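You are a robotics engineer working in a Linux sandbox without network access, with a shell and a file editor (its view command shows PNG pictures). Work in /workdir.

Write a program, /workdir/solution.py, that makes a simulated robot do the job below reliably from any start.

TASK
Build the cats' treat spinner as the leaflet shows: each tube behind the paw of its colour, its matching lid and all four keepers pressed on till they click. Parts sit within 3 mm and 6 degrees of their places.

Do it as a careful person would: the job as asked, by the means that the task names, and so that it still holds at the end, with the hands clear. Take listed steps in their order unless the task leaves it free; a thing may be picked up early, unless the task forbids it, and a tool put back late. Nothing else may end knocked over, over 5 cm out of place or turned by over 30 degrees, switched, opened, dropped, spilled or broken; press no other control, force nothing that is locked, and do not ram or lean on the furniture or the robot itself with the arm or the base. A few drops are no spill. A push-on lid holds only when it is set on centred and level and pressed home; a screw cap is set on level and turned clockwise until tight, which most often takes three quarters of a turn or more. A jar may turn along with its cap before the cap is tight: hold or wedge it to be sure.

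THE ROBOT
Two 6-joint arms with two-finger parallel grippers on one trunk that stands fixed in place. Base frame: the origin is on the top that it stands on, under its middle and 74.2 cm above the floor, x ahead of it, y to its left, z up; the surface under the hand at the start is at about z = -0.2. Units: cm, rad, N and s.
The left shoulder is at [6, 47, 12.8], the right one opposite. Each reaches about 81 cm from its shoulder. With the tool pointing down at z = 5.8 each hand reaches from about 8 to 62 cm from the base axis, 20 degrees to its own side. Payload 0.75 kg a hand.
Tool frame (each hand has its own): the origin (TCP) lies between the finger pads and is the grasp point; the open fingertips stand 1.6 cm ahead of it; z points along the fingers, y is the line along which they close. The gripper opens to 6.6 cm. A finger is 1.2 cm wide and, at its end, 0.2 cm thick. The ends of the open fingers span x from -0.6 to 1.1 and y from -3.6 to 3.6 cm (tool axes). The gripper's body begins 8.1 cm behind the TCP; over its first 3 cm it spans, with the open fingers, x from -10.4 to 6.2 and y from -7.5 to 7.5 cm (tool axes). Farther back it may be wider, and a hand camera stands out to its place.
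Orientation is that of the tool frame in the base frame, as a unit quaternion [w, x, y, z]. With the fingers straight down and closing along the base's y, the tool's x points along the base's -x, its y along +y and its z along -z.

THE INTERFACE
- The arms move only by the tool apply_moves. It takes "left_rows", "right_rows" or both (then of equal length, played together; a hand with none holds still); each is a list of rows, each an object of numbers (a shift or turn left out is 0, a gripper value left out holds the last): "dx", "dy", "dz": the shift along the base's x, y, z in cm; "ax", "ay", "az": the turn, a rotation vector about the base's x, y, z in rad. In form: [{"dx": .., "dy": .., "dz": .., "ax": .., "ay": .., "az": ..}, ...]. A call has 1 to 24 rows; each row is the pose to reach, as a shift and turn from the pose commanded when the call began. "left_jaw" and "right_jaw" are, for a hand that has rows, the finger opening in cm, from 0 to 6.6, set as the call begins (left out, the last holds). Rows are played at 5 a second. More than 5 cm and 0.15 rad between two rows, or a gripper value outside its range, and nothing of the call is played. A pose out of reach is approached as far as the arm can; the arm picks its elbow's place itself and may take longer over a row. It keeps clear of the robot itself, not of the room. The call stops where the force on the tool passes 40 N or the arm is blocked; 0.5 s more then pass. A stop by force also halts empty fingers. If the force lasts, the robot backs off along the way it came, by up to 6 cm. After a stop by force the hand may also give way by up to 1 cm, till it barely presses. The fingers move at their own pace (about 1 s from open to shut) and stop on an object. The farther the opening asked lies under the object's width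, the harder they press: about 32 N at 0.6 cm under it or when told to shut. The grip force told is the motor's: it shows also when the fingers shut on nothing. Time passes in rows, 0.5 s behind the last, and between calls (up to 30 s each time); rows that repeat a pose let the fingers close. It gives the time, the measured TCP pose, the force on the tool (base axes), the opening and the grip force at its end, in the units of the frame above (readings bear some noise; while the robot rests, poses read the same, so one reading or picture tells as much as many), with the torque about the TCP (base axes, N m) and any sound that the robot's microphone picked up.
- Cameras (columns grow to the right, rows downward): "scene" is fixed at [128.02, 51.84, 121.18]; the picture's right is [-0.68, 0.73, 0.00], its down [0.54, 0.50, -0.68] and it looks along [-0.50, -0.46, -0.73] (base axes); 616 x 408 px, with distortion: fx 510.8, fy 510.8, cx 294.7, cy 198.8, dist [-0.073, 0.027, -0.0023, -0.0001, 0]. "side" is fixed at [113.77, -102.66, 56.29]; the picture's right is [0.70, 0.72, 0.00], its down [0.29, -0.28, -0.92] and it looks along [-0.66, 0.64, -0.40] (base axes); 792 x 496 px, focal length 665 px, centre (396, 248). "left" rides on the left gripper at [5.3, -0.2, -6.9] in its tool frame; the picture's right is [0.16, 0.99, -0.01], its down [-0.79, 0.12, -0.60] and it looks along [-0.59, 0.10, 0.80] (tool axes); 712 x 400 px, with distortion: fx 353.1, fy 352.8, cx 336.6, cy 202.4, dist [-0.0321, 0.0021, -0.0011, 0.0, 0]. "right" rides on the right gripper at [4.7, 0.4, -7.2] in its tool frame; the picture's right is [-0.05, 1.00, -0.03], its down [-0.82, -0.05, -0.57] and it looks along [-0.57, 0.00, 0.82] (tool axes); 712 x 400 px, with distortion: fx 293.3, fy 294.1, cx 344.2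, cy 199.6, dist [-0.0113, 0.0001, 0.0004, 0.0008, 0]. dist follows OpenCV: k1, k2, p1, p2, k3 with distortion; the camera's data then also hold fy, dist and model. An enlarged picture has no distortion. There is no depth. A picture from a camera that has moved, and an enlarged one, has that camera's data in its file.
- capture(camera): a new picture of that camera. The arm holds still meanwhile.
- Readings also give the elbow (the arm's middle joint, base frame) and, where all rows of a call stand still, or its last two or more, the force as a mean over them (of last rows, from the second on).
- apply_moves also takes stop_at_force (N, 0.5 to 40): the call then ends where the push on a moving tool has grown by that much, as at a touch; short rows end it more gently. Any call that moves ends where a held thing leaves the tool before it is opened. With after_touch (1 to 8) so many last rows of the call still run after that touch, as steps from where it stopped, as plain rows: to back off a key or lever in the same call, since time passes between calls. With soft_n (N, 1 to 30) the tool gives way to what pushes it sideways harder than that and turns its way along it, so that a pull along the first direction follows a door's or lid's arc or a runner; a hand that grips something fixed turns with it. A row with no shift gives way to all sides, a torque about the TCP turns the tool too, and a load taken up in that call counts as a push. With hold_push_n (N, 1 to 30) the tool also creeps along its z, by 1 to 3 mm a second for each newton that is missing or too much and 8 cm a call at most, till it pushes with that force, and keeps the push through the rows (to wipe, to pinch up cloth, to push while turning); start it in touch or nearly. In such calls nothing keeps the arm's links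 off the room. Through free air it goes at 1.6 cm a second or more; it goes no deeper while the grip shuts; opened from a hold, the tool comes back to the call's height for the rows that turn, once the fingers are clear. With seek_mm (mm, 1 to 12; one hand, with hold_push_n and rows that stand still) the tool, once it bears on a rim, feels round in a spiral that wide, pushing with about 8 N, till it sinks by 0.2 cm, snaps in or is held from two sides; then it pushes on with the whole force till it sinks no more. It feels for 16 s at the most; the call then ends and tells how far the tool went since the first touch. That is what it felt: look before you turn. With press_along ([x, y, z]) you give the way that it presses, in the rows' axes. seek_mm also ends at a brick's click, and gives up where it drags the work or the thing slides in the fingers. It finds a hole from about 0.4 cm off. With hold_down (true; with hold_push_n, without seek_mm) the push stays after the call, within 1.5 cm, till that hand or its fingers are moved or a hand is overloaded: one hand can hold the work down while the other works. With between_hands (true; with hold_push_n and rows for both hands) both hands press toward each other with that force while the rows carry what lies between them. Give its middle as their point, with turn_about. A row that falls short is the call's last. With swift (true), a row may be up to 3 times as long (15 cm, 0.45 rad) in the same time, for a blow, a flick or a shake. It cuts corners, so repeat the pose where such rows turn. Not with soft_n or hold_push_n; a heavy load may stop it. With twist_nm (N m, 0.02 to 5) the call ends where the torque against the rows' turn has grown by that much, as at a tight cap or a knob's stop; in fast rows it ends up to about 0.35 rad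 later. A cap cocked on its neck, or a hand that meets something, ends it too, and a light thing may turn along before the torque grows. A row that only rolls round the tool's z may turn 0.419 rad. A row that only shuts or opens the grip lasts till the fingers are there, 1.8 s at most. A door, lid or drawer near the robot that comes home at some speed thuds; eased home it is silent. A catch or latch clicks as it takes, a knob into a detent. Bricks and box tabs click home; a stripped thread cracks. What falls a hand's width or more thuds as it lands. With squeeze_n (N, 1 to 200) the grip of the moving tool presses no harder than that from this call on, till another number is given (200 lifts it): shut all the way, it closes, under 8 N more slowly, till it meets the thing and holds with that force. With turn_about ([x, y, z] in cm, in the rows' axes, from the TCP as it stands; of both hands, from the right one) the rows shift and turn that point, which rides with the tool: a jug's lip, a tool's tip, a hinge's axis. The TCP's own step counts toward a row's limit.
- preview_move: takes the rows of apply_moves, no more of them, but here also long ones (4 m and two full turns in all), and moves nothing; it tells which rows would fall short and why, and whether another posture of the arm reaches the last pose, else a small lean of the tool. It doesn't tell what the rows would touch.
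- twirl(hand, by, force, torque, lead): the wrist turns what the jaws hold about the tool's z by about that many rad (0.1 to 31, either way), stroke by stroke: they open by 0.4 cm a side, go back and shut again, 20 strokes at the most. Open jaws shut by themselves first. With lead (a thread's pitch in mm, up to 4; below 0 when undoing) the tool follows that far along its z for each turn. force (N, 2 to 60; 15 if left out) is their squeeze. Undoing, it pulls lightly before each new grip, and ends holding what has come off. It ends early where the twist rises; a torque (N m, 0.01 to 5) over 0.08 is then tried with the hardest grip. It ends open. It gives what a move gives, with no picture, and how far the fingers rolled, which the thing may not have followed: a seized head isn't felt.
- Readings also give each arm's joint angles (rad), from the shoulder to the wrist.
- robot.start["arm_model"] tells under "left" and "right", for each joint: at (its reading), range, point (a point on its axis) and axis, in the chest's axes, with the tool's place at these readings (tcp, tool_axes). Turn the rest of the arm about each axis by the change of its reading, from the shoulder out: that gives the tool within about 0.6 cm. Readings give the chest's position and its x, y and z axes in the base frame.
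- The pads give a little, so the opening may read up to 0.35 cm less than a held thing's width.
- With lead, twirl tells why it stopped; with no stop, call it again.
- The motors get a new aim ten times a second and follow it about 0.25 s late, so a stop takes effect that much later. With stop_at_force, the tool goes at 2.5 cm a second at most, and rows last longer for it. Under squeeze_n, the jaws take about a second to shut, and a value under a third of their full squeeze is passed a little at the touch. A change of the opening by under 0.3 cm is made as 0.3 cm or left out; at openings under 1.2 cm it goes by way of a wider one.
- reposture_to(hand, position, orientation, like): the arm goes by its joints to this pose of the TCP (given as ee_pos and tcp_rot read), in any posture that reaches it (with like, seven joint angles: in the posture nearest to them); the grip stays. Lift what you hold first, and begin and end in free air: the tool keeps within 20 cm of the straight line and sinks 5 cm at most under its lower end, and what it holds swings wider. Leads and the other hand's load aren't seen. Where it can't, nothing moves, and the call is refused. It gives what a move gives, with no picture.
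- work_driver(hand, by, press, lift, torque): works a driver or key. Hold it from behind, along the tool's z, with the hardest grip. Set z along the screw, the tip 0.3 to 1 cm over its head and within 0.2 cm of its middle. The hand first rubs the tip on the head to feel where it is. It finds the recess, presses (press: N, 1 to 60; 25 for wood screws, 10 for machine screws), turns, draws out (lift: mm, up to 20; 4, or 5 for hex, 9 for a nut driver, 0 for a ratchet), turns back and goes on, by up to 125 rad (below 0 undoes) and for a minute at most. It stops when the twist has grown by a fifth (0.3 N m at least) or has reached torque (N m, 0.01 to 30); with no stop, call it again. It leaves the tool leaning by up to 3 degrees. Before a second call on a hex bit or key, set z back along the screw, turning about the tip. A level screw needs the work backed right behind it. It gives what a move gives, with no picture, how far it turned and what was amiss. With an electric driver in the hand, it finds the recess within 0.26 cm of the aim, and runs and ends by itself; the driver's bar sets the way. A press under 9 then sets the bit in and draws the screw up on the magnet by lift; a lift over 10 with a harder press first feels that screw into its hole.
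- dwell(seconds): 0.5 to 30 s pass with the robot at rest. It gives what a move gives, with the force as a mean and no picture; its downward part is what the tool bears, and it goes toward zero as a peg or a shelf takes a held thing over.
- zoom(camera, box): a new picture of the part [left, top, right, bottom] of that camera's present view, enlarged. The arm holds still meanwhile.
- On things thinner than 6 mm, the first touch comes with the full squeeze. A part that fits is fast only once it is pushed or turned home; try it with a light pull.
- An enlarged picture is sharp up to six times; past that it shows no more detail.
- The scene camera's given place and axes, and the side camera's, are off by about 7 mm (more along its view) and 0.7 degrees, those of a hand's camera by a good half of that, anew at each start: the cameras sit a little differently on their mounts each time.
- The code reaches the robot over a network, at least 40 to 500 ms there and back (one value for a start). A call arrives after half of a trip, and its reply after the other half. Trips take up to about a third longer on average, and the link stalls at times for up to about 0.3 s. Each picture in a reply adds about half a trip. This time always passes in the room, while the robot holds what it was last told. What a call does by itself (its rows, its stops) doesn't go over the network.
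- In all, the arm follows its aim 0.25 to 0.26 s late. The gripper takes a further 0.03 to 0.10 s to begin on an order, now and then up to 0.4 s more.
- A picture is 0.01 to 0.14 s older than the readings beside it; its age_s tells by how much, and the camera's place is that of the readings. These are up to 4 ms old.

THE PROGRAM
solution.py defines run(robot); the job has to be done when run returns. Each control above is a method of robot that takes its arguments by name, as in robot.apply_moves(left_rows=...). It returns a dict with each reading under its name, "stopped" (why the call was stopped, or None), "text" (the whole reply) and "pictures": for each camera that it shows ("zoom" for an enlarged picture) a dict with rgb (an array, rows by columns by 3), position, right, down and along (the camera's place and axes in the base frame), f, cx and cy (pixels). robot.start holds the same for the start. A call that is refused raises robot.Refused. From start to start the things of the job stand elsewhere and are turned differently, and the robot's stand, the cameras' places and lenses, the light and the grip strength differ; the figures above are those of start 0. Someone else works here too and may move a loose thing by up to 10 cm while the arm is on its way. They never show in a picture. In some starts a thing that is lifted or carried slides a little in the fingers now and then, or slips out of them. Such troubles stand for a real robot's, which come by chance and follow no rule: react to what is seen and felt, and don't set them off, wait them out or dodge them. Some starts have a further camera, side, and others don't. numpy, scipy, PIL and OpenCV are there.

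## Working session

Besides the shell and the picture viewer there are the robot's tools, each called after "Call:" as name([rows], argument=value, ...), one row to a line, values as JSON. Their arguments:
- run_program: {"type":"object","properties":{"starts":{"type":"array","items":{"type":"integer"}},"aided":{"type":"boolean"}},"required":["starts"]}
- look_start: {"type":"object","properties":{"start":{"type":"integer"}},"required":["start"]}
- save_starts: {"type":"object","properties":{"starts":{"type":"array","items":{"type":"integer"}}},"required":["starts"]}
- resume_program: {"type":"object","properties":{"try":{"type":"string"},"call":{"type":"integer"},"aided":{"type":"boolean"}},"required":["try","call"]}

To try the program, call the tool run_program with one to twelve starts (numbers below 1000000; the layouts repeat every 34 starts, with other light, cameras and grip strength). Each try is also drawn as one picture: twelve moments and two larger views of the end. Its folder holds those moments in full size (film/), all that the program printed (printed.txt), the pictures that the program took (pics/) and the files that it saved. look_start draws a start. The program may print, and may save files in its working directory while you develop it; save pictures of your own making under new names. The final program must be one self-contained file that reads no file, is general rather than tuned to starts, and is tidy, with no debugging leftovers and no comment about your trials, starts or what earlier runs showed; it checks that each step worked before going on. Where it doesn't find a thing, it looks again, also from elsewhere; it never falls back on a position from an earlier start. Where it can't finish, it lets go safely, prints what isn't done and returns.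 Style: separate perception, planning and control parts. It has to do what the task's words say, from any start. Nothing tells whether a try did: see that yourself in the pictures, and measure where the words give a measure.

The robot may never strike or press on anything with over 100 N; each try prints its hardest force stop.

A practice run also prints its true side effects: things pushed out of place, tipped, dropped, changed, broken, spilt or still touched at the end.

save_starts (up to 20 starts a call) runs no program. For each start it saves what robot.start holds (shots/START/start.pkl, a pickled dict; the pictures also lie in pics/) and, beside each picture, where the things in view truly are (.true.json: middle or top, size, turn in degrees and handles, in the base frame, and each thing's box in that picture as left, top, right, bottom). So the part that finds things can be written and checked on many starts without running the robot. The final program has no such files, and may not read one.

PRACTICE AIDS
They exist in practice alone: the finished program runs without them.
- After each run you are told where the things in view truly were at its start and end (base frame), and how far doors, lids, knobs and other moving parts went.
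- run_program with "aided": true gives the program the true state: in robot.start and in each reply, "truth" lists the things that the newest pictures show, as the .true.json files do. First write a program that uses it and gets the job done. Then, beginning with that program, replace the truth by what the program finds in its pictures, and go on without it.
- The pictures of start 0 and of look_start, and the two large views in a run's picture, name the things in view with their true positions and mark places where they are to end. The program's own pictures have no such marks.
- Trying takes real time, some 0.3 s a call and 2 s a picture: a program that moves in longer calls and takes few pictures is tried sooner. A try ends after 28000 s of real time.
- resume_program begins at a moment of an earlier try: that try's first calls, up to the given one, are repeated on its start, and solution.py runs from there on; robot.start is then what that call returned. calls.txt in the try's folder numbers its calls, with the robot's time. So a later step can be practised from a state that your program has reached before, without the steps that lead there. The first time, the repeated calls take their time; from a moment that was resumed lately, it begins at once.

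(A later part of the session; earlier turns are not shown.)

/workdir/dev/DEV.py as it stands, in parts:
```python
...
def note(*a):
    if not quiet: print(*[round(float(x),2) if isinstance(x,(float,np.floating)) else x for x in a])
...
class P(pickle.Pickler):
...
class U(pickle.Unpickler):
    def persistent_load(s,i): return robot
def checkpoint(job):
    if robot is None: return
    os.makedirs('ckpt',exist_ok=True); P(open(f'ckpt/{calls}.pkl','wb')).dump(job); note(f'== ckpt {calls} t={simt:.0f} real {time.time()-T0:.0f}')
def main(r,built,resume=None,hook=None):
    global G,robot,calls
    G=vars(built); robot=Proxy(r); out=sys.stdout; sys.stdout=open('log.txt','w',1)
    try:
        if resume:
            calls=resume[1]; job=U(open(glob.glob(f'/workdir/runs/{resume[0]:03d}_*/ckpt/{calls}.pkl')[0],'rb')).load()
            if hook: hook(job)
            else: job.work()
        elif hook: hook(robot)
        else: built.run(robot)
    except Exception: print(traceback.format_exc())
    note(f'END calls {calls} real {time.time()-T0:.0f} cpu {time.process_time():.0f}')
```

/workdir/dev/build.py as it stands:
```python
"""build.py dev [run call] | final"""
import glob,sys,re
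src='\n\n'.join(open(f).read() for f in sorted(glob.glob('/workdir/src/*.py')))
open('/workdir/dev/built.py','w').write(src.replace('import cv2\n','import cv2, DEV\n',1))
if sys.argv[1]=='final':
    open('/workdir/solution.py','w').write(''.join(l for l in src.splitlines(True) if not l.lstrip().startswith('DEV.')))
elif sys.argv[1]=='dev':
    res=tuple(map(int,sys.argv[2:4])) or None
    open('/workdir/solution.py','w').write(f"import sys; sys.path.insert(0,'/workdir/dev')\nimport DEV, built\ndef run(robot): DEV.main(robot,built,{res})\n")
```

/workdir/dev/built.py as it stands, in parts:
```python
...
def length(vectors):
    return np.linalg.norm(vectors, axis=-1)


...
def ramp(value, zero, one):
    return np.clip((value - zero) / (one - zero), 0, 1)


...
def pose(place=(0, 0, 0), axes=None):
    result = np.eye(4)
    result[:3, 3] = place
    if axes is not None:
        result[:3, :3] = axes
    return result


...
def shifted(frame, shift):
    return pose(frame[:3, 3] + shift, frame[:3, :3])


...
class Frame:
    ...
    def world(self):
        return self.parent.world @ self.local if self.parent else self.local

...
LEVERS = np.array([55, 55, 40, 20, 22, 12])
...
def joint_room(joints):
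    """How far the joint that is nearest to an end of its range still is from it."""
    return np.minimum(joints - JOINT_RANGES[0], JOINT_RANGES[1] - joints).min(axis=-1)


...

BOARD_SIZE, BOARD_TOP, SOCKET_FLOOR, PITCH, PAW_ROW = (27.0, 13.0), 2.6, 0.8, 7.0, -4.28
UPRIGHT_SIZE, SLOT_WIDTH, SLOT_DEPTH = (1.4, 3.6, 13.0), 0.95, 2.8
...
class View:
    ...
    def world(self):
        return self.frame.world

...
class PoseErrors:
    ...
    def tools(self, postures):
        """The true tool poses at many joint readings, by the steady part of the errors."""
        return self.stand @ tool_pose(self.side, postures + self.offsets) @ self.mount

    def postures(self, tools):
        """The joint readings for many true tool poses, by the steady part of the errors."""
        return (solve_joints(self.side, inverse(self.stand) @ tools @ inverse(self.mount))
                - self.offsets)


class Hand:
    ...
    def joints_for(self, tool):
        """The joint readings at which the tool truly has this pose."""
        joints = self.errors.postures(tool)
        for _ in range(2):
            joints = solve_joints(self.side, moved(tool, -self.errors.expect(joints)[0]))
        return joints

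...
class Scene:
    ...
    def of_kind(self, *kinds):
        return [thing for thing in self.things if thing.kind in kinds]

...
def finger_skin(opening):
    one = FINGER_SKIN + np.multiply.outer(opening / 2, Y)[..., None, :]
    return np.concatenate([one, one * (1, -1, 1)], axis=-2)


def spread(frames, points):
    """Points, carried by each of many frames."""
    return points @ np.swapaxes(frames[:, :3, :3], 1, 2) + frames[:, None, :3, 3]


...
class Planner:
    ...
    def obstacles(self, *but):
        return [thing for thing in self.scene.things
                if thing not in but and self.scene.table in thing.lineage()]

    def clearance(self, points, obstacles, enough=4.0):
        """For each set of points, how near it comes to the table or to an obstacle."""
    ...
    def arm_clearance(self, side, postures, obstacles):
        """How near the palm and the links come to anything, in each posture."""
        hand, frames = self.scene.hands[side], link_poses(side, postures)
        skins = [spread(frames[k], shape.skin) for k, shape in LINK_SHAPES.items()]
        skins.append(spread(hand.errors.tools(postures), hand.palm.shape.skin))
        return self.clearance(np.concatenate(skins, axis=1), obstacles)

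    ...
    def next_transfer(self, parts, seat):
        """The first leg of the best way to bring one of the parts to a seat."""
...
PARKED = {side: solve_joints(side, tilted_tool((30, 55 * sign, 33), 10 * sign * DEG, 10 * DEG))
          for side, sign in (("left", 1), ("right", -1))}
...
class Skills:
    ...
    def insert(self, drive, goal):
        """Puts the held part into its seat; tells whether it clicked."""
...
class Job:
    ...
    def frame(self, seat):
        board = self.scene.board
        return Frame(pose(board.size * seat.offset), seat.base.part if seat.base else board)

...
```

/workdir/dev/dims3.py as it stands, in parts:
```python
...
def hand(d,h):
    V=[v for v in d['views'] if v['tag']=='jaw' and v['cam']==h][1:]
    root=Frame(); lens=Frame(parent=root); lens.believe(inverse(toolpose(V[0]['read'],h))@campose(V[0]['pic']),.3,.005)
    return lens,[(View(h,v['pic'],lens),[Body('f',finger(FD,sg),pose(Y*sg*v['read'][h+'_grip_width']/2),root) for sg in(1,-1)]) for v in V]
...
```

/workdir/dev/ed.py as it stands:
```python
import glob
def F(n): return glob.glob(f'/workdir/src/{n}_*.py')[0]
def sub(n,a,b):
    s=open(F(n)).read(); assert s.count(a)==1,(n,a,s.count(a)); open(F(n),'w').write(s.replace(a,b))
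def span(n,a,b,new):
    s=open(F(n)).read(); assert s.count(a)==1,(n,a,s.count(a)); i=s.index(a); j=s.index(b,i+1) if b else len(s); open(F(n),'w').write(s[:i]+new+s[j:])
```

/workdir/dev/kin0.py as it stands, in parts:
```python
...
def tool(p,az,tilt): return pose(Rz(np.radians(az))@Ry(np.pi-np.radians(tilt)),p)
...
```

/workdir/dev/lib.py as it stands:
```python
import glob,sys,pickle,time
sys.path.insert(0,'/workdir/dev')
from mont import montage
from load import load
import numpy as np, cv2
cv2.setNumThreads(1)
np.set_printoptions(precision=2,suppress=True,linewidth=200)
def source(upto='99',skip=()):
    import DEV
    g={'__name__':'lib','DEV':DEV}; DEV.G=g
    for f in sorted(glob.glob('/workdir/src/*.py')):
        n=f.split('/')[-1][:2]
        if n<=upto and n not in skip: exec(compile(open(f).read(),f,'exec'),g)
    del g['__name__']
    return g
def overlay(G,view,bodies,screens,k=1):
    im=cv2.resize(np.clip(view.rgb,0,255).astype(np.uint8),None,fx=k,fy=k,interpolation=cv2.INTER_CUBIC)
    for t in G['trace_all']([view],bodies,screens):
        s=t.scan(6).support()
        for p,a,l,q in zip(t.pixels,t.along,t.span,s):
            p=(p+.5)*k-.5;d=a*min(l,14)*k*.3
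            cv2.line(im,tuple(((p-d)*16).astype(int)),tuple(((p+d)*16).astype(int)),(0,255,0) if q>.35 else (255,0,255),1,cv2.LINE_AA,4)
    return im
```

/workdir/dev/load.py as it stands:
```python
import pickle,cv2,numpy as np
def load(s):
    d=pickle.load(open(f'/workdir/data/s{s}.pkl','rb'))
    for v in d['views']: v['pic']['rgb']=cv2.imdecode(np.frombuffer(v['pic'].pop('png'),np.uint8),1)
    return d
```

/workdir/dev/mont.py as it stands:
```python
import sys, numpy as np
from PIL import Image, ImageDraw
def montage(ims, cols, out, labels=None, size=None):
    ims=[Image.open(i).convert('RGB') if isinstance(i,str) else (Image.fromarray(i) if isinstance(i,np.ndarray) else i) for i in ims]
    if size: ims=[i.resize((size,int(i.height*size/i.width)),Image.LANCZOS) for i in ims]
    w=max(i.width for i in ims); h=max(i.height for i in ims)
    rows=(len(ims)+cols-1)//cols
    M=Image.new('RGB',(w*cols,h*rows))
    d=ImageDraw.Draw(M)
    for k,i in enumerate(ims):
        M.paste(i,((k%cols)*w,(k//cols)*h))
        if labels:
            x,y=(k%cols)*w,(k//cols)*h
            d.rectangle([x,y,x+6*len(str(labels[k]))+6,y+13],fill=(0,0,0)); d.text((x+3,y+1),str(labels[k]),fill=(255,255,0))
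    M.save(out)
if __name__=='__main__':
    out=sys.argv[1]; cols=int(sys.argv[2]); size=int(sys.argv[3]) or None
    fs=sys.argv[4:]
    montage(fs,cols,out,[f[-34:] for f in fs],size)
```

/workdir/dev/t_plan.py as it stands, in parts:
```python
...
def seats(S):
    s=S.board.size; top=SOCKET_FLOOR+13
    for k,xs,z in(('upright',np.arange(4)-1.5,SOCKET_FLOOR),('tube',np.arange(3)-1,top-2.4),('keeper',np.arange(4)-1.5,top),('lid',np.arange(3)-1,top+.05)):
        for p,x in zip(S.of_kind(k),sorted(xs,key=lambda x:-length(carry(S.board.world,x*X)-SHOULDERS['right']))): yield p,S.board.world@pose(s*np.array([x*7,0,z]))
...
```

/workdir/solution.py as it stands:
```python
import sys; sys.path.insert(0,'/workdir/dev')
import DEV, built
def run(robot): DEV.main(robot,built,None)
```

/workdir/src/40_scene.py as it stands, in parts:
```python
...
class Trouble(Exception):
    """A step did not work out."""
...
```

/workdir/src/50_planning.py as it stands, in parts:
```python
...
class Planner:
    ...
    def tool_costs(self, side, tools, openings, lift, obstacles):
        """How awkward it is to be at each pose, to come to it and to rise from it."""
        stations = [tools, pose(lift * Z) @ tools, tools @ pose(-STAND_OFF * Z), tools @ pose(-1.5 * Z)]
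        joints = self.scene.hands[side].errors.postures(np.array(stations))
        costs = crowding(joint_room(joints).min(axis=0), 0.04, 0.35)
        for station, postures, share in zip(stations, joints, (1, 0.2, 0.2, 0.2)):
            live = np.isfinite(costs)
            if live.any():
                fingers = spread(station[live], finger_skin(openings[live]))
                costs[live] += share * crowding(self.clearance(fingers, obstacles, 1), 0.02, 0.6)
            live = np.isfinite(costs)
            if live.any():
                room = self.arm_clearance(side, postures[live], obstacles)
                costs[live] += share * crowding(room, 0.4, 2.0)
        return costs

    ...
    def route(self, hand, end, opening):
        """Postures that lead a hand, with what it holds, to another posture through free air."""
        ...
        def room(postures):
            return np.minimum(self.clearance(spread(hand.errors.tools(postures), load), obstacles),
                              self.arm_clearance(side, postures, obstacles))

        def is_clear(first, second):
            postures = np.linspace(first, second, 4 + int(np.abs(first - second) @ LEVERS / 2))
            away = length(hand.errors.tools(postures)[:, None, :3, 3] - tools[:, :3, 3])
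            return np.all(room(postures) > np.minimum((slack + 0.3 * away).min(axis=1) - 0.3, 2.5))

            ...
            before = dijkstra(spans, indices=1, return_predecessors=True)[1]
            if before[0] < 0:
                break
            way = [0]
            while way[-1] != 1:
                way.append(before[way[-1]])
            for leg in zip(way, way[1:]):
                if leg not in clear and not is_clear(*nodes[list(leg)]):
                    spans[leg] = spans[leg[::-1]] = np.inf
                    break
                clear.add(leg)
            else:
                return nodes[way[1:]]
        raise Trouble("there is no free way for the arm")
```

```bash
cd /workdir && R=$(ls -d runs/*|tail -1); grep -v '^adopt\|settle' $R/log.txt | cut -c1-200
```

```text
   > 1 2.8 apply_moves {'left_rows': 10} [33.48  8.32 31.36] F [1.8, -2.3, -1.3] w 6.6 left hand out of reach, approached as far as the arm can: row 10 (row 10: joint 5 at its end (1 is at the shoulde
== ckpt 32 t=26 real 50
plan upright take [ inf 0.24] put [inf 0.3] direct 0.61
GRIP upright wood right tilt 33.0 w 3.84 [ 0.63 -0.    5.24] 0.61 True
  look 1 c37 t=56 own 0.79/174 tool [ 0.68 -0.9   0.8 ] tray [0.54 0.46 0.51] upright [0.91 0.84 0.91]
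  look 2 c41 t=59 own 0.75/150 tool [-0.05 -0.02  0.  ] tray [0.56 0.45 0.45] upright [0.91 0.84 0.92]
  width 3.72 3.84 open 6.04
  look 3 c50 t=71 own 0.79/102 tool [-0.08 -0.07  0.  ] tray [0.52 0.46 0.47] upright [0.72 0.85 0.76]
  look 4 c54 t=77 own 0.66/86 tool [ 0.22 -0.29 -0.17] board [0.9  0.89 0.79] upright [0.73 0.84 0.87]
  part-goal [0.42 0.19 3.48] [ 0.33 -0.09  0.06] grip [ 0.17  0.01  0.04  0.39 -0.2   0.33] base lean 0.0 TRUE err [0.12 0.05 0.02] tilt 0 foot,top [ 3.95 17.03]
  look 5 c58 t=81 own 0.67/72 tool [ 0.03 -0.04  0.  ] board [0.9  0.88 0.76] upright [0.7  0.81 0.9 ]
  part-goal [ 0.06 -0.03  2.48] [ 0.08 -0.08  0.3 ] grip [ 0.17  0.02  0.05  0.41 -0.1   0.43] base lean 0.0 TRUE err [ 0.12 -0.02  0.02] tilt 0 foot,top [ 3.1  16.09]
  part-goal [-0.02  0.    0.98] [0.   0.23 0.26] grip [ 0.17  0.02  0.05  0.41 -0.1   0.43] base lean 0.0 TRUE err [0.15 0.03 0.02] tilt 0 foot,top [ 1.6  14.68]
  look 6 c64 t=88 own 0.74/52 tool [ 0.04 -0.01  0.02] board [0.91 0.85 0.76] upright [0.75 0.82 0.86]
  part-goal [-0.03 -0.03  0.09] [-0.04  0.12  0.17] grip [ 0.15  0.01  0.02  0.53 -0.15  0.48] base lean 0.0 TRUE err [0.17 0.03 0.03] tilt 0 foot,top [ 0.85 13.83]
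  look 7 c70 t=95 own 0.72/206 tool [ 0.   -0.05 -0.03] board [0.88 0.85 0.67] upright [0.67 0.82 0.83]
  RELEASED [-10.56   0.02   0.88] 0.09 TRUE err [ 0.17 -0.03  0.03] tilt 0 foot,top [ 0.85 13.83]
== ckpt 70 t=95 real 104
plan upright take [ inf 0.24] put [ inf 0.24] direct 0.48
GRIP upright wood right tilt 24.0 w 3.84 [ 0.47 -0.    5.29] 0.48 True
  look 8 c74 t=102 own 0.78/167 tool [-0.06 -0.03 -0.  ] tray [0.5  0.45 0.53] upright [0.88 0.84 0.86]
  look 9 c78 t=105 own 0.81/119 tool [-0.01 -0.02  0.03] tray [0.5  0.44 0.6 ] upright [0.9  0.81 0.87]
  width 3.72 3.84 open 6.04
  look 10 c85 t=115 own 0.72/68 tool [-0.05 -0.02 -0.01] tray [0.51 0.41 0.51] upright [0.75 0.81 0.86]
  look 11 c90 t=122 own 0.81/98 tool [-0.01  0.09 -0.05] board [0.91 0.85 0.87] upright [0.7  0.81 0.86]
  part-goal [-0.    0.07  3.28] [-0.2   0.11 -0.2 ] grip [ 0.12  0.01  0.03 -0.15 -0.24  0.29] base lean 0.0 TRUE err [ 0.1  -0.05  0.12] tilt 0 foot,top [ 3.76 16.75]
  look 12 c94 t=126 own 0.84/76 tool [ 0.11 -0.05  0.07] board [0.91 0.84 0.87] upright [0.71 0.82 0.88]
  part-goal [0.07 0.19 2.22] [ 0.36 -0.15  0.07] grip [ 0.13  0.01  0.06 -0.2  -0.12  0.07] base lean 0.0 TRUE err [0.15 0.02 0.07] tilt 0 foot,top [ 2.82 15.8 ]
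  look 13 c98 t=129 own 0.84/76 tool [ 0.02 -0.03 -0.05] board [0.92 0.85 0.88] upright [0.68 0.85 0.85]
  part-goal [0.08 0.14 2.29] [ 0.39 -0.22 -0.2 ] grip [ 0.12  0.01  0.04 -0.2  -0.22  0.14] base lean 0.0 TRUE err [ 0.07 -0.03  0.04] tilt 0 foot,top [ 2.82 15.9 ]
  part-goal [-0.   -0.01  1.11] [ 0.09 -0.01  0.01] grip [ 0.12  0.01  0.04 -0.2  -0.22  0.14] base lean 0.0 TRUE err [ 0.16 -0.04  0.06] tilt 0 foot,top [ 1.79 14.77]
  look 14 c104 t=137 own 0.82/47 tool [-0.01  0.   -0.03] board [0.92 0.84 0.84] upright [0.65 0.81 0.88]
  part-goal [ 0.01 -0.04  0.1 ] [-0.07 -0.03  0.2 ] grip [ 0.12  0.01  0.04 -0.25 -0.16 -0.04] base lean 0.0 TRUE err [ 0.06 -0.03  0.04] tilt 0 foot,top [ 0.85 13.83]
  look 15 c110 t=144 own 0.80/198 tool [ 0.02 -0.03 -0.08] board [0.9  0.83 0.81] upright [0.78 0.82 0.87]
  RELEASED [-3.51  0.02  0.87] 0.13 TRUE err [0.15 0.01 0.02] tilt 0 foot,top [ 0.85 13.83]
== ckpt 110 t=144 real 158
plan upright take [ inf 0.24] put [ inf 0.24] direct 0.48
GRIP upright wood right tilt 24.0 w 3.84 [-0.47  0.    5.29] 0.48 True
  look 16 c116 t=160 own 0.61/419 tool [ 0.65  0.1  -0.11] tray [0.54 0.46 0.47] upright [0.8  0.86 0.85]
  look 17 c120 t=164 own 0.73/291 tool [ 0.02  0.01 -0.02] tray [0.53 0.47 0.4 ] upright [0.84 0.85 0.83]
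  width 3.72 3.84 open 6.04
  look 18 c128 t=175 own 0.82/90 tool [ 0.   -0.   -0.03] tray [0.54 0.44 0.5 ] upright [0.83 0.64 0.87]
Traceback (most recent call last):
  File "/workdir/dev/DEV.py", line 59, in main
    else: built.run(robot)
          ~~~~~~~~~^^^^^^^
  File "/workdir/dev/built.py", line 1720, in run
    job.work()
    ~~~~~~~~^^
  File "/workdir/dev/built.py", line 1713, in work
    self.fill(seat)
    ~~~~~~~~~^^^^^^
  File "/workdir/dev/built.py", line 1704, in fill
    self.skills.insert(drive, goal)
    ~~~~~~~~~~~~~~~~~~^^^^^^^^^^^^^
  File "/workdir/dev/built.py", line 1639, in insert
    self.carry_to(drive, goal)
    ~~~~~~~~~~~~~^^^^^^^^^^^^^
  File "/workdir/dev/built.py", line 1625, in carry_to
    self.travel(drive, above @ inverse(hand.held.world) @ hand.tool.world)
    ~~~~~~~~~~~^^^^^^^^^^^^^^^^^^^^^^^^^^^^^^^^^^^^^^^^^^^^^^^^^^^^^^^^^^^
  File "/workdir/dev/built.py", line 1536, in travel
    self.go(drive, drive.hand.joints_for(tool), jaw)
    ~~~~~~~^^^^^^^^^^^^^^^^^^^^^^^^^^^^^^^^^^^^^^^^^
  File "/workdir/dev/built.py", line 1525, in go
    route = self.planner.route(drive.hand, posture, max(drive.hand.width, jaw or 0))
  File "/workdir/dev/built.py", line 1362, in route
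    raise Trouble("there is no free way for the arm")
built.Trouble: there is no free way for the arm

END calls 128 real 194 cpu 37
```

```bash
cd /workdir/dev && python3 - <<'EOF'
from ed import *
sub(50,'''                    spans[leg] = spans[leg[::-1]] = np.inf
''','''                    spans[leg] = spans[leg[::-1]] = np.inf
                    spans[list(leg)] += 3
''')
sub(50,'''                return nodes[way[1:]]
''','''                DEV.note('  route', _, len(way), slack)
                return nodes[way[1:]]
''')
sub(50,'''0.04, 0.35)
''','''0.04, 0.35) + 0.03 * joints[0, :, 5] ** 2
''')
sub(20,'2.6, 0.8, 7.0','2.6, 0.86, 7.0')
EOF
sed -i "s/    except Exception: print(traceback.format_exc())/    except Exception: print(traceback.format_exc(limit=-2)); job0 and checkpoint(job0)/; s/^def checkpoint(job):/job0=None\ndef checkpoint(job):\n    global job0; job0=job/" DEV.py
cat > /workdir/dev/log <<'EOF'
#!/bin/bash
# log [run|-k] [exclude regex]
cd /workdir; if [[ "$1" =~ ^[0-9]+$ ]]; then R=$(ls -d runs/$(printf %03d $1)_*); else R=$(ls -d runs/*|tail ${1:--1}|head -1); fi
echo $R; grep -Ev "^adopt|settle${2:+|$2}" $R/log.txt | sed -E 's/ +/ /g; s/\[ /[/g; s/ \]/]/g; s/([^0-9])0\./\1./g' | cut -c1-${W:-200}
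EOF
chmod +x log; python3 build.py dev 17 110
```

```text
(no output)
```

Call:
resume_program(try="017_start2022", call=110, aided=true)

```text
start 2022: the program ran to its end; ended at 209 s after 41 calls; force stops 0; side effects: none; picture: runs/018_start2022/film.png
truly, at the start (base frame, cm): spinner board middle [50.3, -11.2, 1.3], turned 157.0 degrees; slotted upright middle [42.8, -51.2, 7.3], turned -95.0 degrees; slotted upright middle [43.4, -44.4, 7.3], turned 86.0 degrees; slotted upright middle [44.1, -37.6, 7.3], turned -95.0 degrees; slotted upright middle [44.7, -30.9, 7.3], turned -95.0 degrees; treat tube middle [44.1, 11.3, 5.7], turned 144.0 degrees; treat tube middle [46.4, 28.3, 5.7], turned 112.0 degrees; treat tube middle [47.8, 19.5, 5.7], turned 162.0 degrees; black keeper middle [55.0, -52.3, 2.1], turned 85.0 degrees; black keeper middle [55.6, -45.5, 2.1], turned 85.0 degrees; black keeper middle [56.2, -38.8, 2.1], turned 85.0 degrees; black keeper middle [55.3, -34.0, 2.0], turned -103.0 degrees; tube lid middle [58.6, 23.6, 1.1], turned -105.0 degrees; tube lid middle [59.3, 14.0, 1.1], turned -81.0 degrees; tube lid middle [58.2, 30.6, 1.1], turned 122.0 degrees; treat spinner leaflet middle [22.3, 1.0, 12.5], turned 93.0 degrees
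truly, at the end (base frame, cm): spinner board middle [50.3, -11.2, 1.3], turned 157.0 degrees; slotted upright middle [46.8, -9.7, 7.7], turned 157.0 degrees; slotted upright middle [43.4, -44.4, 7.3], turned 86.0 degrees; slotted upright middle [53.6, -12.7, 7.7], turned -23.0 degrees; slotted upright middle [60.5, -15.6, 7.7], turned -23.0 degrees; treat tube middle [44.1, 11.3, 5.7], turned 144.0 degrees; treat tube middle [46.4, 28.3, 5.7], turned 112.0 degrees; treat tube middle [47.8, 19.5, 5.7], turned 162.0 degrees; black keeper middle [55.0, -52.3, 2.1], turned 85.0 degrees; black keeper middle [55.6, -45.5, 2.1], turned 85.0 degrees; black keeper middle [56.2, -38.8, 2.1], turned 85.0 degrees; black keeper middle [55.3, -34.0, 2.0], turned -103.0 degrees; tube lid middle [58.6, 23.6, 1.1], turned -105.0 degrees; tube lid middle [59.3, 14.0, 1.1], turned -81.0 degrees; tube lid middle [58.2, 30.6, 1.1], turned 122.0 degrees; treat spinner leaflet middle [22.3, 1.0, 12.5], turned 93.0 degrees
```

```bash
cd /workdir && dev/log -1 | awk '/plan tube/{f=1} f||/RELEASED|route|Error|Trouble|END|runs/'
```

```text
runs/018_start2022
 route 151 5 [1.34 1.38]
 route 140 4 [1.9 1.86]
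 RELEASED [3.49 .01 .87] .01 TRUE err [.06 -.06 .02] tilt 0 foot,top [.85 13.83]
 route = self.planner.route(drive.hand, posture, max(drive.hand.width, jaw or 0))
 File "/workdir/dev/built.py", line 1364, in route
 raise Trouble("there is no free way for the arm")
built.Trouble: there is no free way for the arm
END calls 151 real 159 cpu 15
```

```bash
cd /workdir/dev && cat > off.py <<'EOF'
import sys,glob,time,pickle; sys.path.insert(0,'/workdir/dev')
import DEV, built
from built import *
from lib import overlay,montage
DEV.G=vars(built)
def ck(run,call): return DEV.U(open(glob.glob(f'/workdir/runs/{run:03d}_*/ckpt/{call}.pkl')[0],'rb')).load()
EOF
./log -1 | grep -E "GRIP|plan"; python3 - <<'EOF'
from off import *
J=ck(18,151); S=J.scene; P=J.planner; h=S.hands['right']
seat=J.seats[3]; T=P.next_transfer([p for p in S.of_kind('upright') if p.parent is S.table],J.frame(seat).world)
end=h.joints_for(T.part.world@T.grasp@pose(-5*Z)); print(h.joints,end)
for t in S.things: print(t.kind,t.place,t.size)
obs=P.obstacles()+S.hands['left'].bodies
for up in(0,10,20):
    a,b=[h.errors.postures(shifted(h.errors.tools(q),up*Z)) for q in(h.joints,end)]
    Q=np.linspace(a,b,12); print(up,joint_room(Q)[[0,-1]],P.clearance(spread(h.errors.tools(Q),finger_skin(6.6)),obs),P.arm_clearance('right',Q,obs))
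EOF
```

```text
plan upright take [inf .35] put [inf .3] direct .66
GRIP upright wood right tilt 24.0 w 3.84 [-.47 . 5.29] .66 True
plan upright take [inf .35] put [.53 .33] direct .67
GRIP upright wood right tilt 12.0 w 3.84 [.24 -. 7.] .67 True
 route = self.planner.route(drive.hand, posture, max(drive.hand.width, jaw or 0))
plan upright take [ inf 0.35] put [0.53 0.33] direct 0.67
[ 0.93  0.63  1.1  -0.46  1.34  1.4 ] [-0.05  0.12  1.79  0.18  1.27 -1.63]
board [ 49.64 -11.42  -0.59] 1.0703768061844816
tray [ 49.03 -42.02  -0.69] 1.0770899392783868
upright [ 60.   -15.83   0.35] 1.066650158474655
upright [ 53.08 -12.89   0.33] 1.0666501586744999
upright [46.2  -9.97  0.34] 1.066650157798935
upright [ 42.9 -45.    0. ] 1.0666501586420962
keeper [ 55.79 -39.25   1.78] 1.066650158576519
keeper [ 54.85 -34.44   1.69] 1.0666501587318373
keeper [ 55.19 -46.08   1.78] 1.066650158584732
keeper [ 54.54 -52.91   1.75] 1.0666501585932686
tray [51.25 20.23 -0.59] 1.0602086236724106
tube [43.33 11.26  7.03] 1.066650158500195
tube [45.59 28.41  7.01] 1.0666501585968913
tube [47.11 19.46  7.04] 1.0666501583926071
lid [57.94 23.74 -0.07] 1.066650158522754
lid [58.68 14.06 -0.08] 1.0666501586449189
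lid [57.51 30.75 -0.06] 1.0666501586881323
leaflet [30.23  1.15 -0.59] 1.0219310285928376
0 [0.58 0.88] [ 1.25 -0.64  0.01  2.38  4.    4.    4.    4.    2.87  2.11  0.47  1.37] [3.95 2.88 2.39 2.26 4.   4.   4.   4.   4.   4.   4.   4.  ]
10 [0.31 0.57] [4. 4. 4. 4. 4. 4. 4. 4. 4. 4. 4. 4.] [4. 4. 4. 4. 4. 4. 4. 4. 4. 4. 4. 4.]
20 [-0.25  0.22] [4. 4. 4. 4. 4. 4. 4. 4. 4. 4. 4. 4.] [2.8 4.  4.  4.  4.  4.  4.  4.  4.  4.  4.  4. ]
```

```bash
cd /workdir/dev && python3 - <<'EOF'
from ed import *
span(50,'        def is_clear(first',None,'''        def toll(first, second):
            """The lengths of straight legs; where room is short they count many times over."""
            spans = length((first - second) * LEVERS)
            postures = np.linspace(first, second, 4 + int(spans.max() / 2.2)).reshape(-1, 6)
            rooms = room(postures)
            away = length(hand.errors.tools(postures)[:, None, :3, 3] - tools[:, :3, 3])
            least = np.minimum((np.minimum(slack, 0.8) + 0.08 * away).min(axis=1) - 0.35, 1.2)
            weights = np.where(rooms < least, np.inf, 1 + 12 * ramp(rooms, 3.5, 0.5) ** 2)
            return (spans + 0.01) * weights.reshape(-1, spans.size).mean(axis=0)

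        def exits(tool, posture):
            shifts = self.random.uniform((-1, -1, 0), (1, 1, 1.5), (40, 3))
            shifts *= np.linspace(2, 20, 40)[:, None]
            straight = np.kron((3, 6, 10, 15), np.c_[Z, -tool[:3, 2]]).T
            vias = hand.errors.postures([shifted(tool, shift) for shift in np.r_[shifts, straight]])
            vias = np.r_[[posture], vias[joint_room(vias) > 0.04]]
            return vias, toll(vias, posture)

        tools, slack = hand.errors.tools(ends), room(ends)
        (outs, out_tolls), (ins, in_tolls) = map(exits, tools, ends)
        hopes = out_tolls[:, None] + in_tolls + length((outs[:, None] - ins) * LEVERS)
        best, way = np.inf, None
        for _ in range(150):
            i, k = np.unravel_index(hopes.argmin(), hopes.shape)
            if hopes[i, k] >= best:
                break
            total = out_tolls[i] + in_tolls[k] + toll(outs[i], ins[k])[0]
            if total < best:
                best, way = total, [outs[i]] * bool(i) + [ins[k]] * bool(k) + [end]
            hopes[i] += 2
            hopes[:, k] += 2
            hopes[i, k] = np.inf
        if way is None:
            raise Trouble("there is no free way for the arm")
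        DEV.note('  route', _, len(way), slack, best)
        return way
''')
EOF
python3 build.py dev 18 151; python3 - <<'EOF'
from off import *
J=ck(18,151); S=J.scene; P=J.planner; h=S.hands['right']
seat=J.seats[3]; T=P.next_transfer([p for p in S.of_kind('upright') if p.parent is S.table],J.frame(seat).world)
end=h.joints_for(T.part.world@T.grasp@pose(-5*Z))
for e in(end,PARKED['right']):
  t=time.time(); w=P.route(h,e,6.6); print(time.time()-t,h.tool.place,h.errors.tools(np.array(w))[:,:3,3])
EOF
```

```text
plan upright take [ inf 0.35] put [0.53 0.33] direct 0.67
  route 135 3 [1.25 1.37] 195.06
1.4889202117919922 [43.65 -9.06 10.22] [[ 39.94  -7.65  19.42]
 [ 42.84 -46.27  17.91]
 [ 42.84 -46.27  11.91]]
  route 58 3 [1.25 4.  ] 144.3
0.7330915927886963 [43.65 -9.06 10.22] [[ 41.45  -8.22  15.76]
 [ 31.04 -48.28  42.56]
 [ 29.43 -55.53  32.9 ]]
```

Call:
resume_program(try="018_start2022", call=151, aided=true)

```text
start 2022: the program ran to its end; ended at 940 s after 525 calls; force stops 0; side effects: paws teal lid is still touched; picture: runs/019_start2022/film.png
truly, at the start (base frame, cm): spinner board middle [50.3, -11.2, 1.3], turned 157.0 degrees; slotted upright middle [42.8, -51.2, 7.3], turned -95.0 degrees; slotted upright middle [43.4, -44.4, 7.3], turned 86.0 degrees; slotted upright middle [44.1, -37.6, 7.3], turned -95.0 degrees; slotted upright middle [44.7, -30.9, 7.3], turned -95.0 degrees; treat tube middle [44.1, 11.3, 5.7], turned 144.0 degrees; treat tube middle [46.4, 28.3, 5.7], turned 112.0 degrees; treat tube middle [47.8, 19.5, 5.7], turned 162.0 degrees; black keeper middle [55.0, -52.3, 2.1], turned 85.0 degrees; black keeper middle [55.6, -45.5, 2.1], turned 85.0 degrees; black keeper middle [56.2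, -38.8, 2.1], turned 85.0 degrees; black keeper middle [55.3, -34.0, 2.0], turned -103.0 degrees; tube lid middle [58.6, 23.6, 1.1], turned -105.0 degrees; tube lid middle [59.3, 14.0, 1.1], turned -81.0 degrees; tube lid middle [58.2, 30.6, 1.1], turned 122.0 degrees; treat spinner leaflet middle [22.3, 1.0, 12.5], turned 93.0 degrees
truly, at the end (base frame, cm): spinner board middle [50.3, -11.2, 1.3], turned 157.0 degrees; slotted upright middle [46.8, -9.7, 7.7], turned 156.0 degrees; slotted upright middle [40.0, -6.8, 7.7], turned -24.0 degrees; slotted upright middle [53.7, -12.7, 7.7], turned -23.0 degrees; slotted upright middle [60.5, -15.5, 7.7], turned -23.0 degrees; treat tube middle [57.0, -14.1, 10.3], turned 157.0 degrees; treat tube middle [50.3, -11.2, 10.3], turned 156.0 degrees; treat tube middle [43.4, -8.3, 10.3], turned 157.0 degrees; black keeper middle [40.0, -6.8, 14.4], turned 156.0 degrees; black keeper middle [60.5, -15.5, 14.4], turned -23.0 degrees; black keeper middle [53.7, -12.7, 14.4], turned -23.0 degrees; black keeper middle [46.8, -9.7, 14.4], turned 156.0 degrees; tube lid middle [57.1, -14.1, 15.3], turned 156.0 degrees; tube lid middle [59.3, 13.9, 1.1], turned -81.0 degrees; tube lid middle [58.2, 30.5, 1.1], turned 122.0 degrees; treat spinner tray middle [49.6, -41.5, 1.1], turned 85.0 degrees
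```

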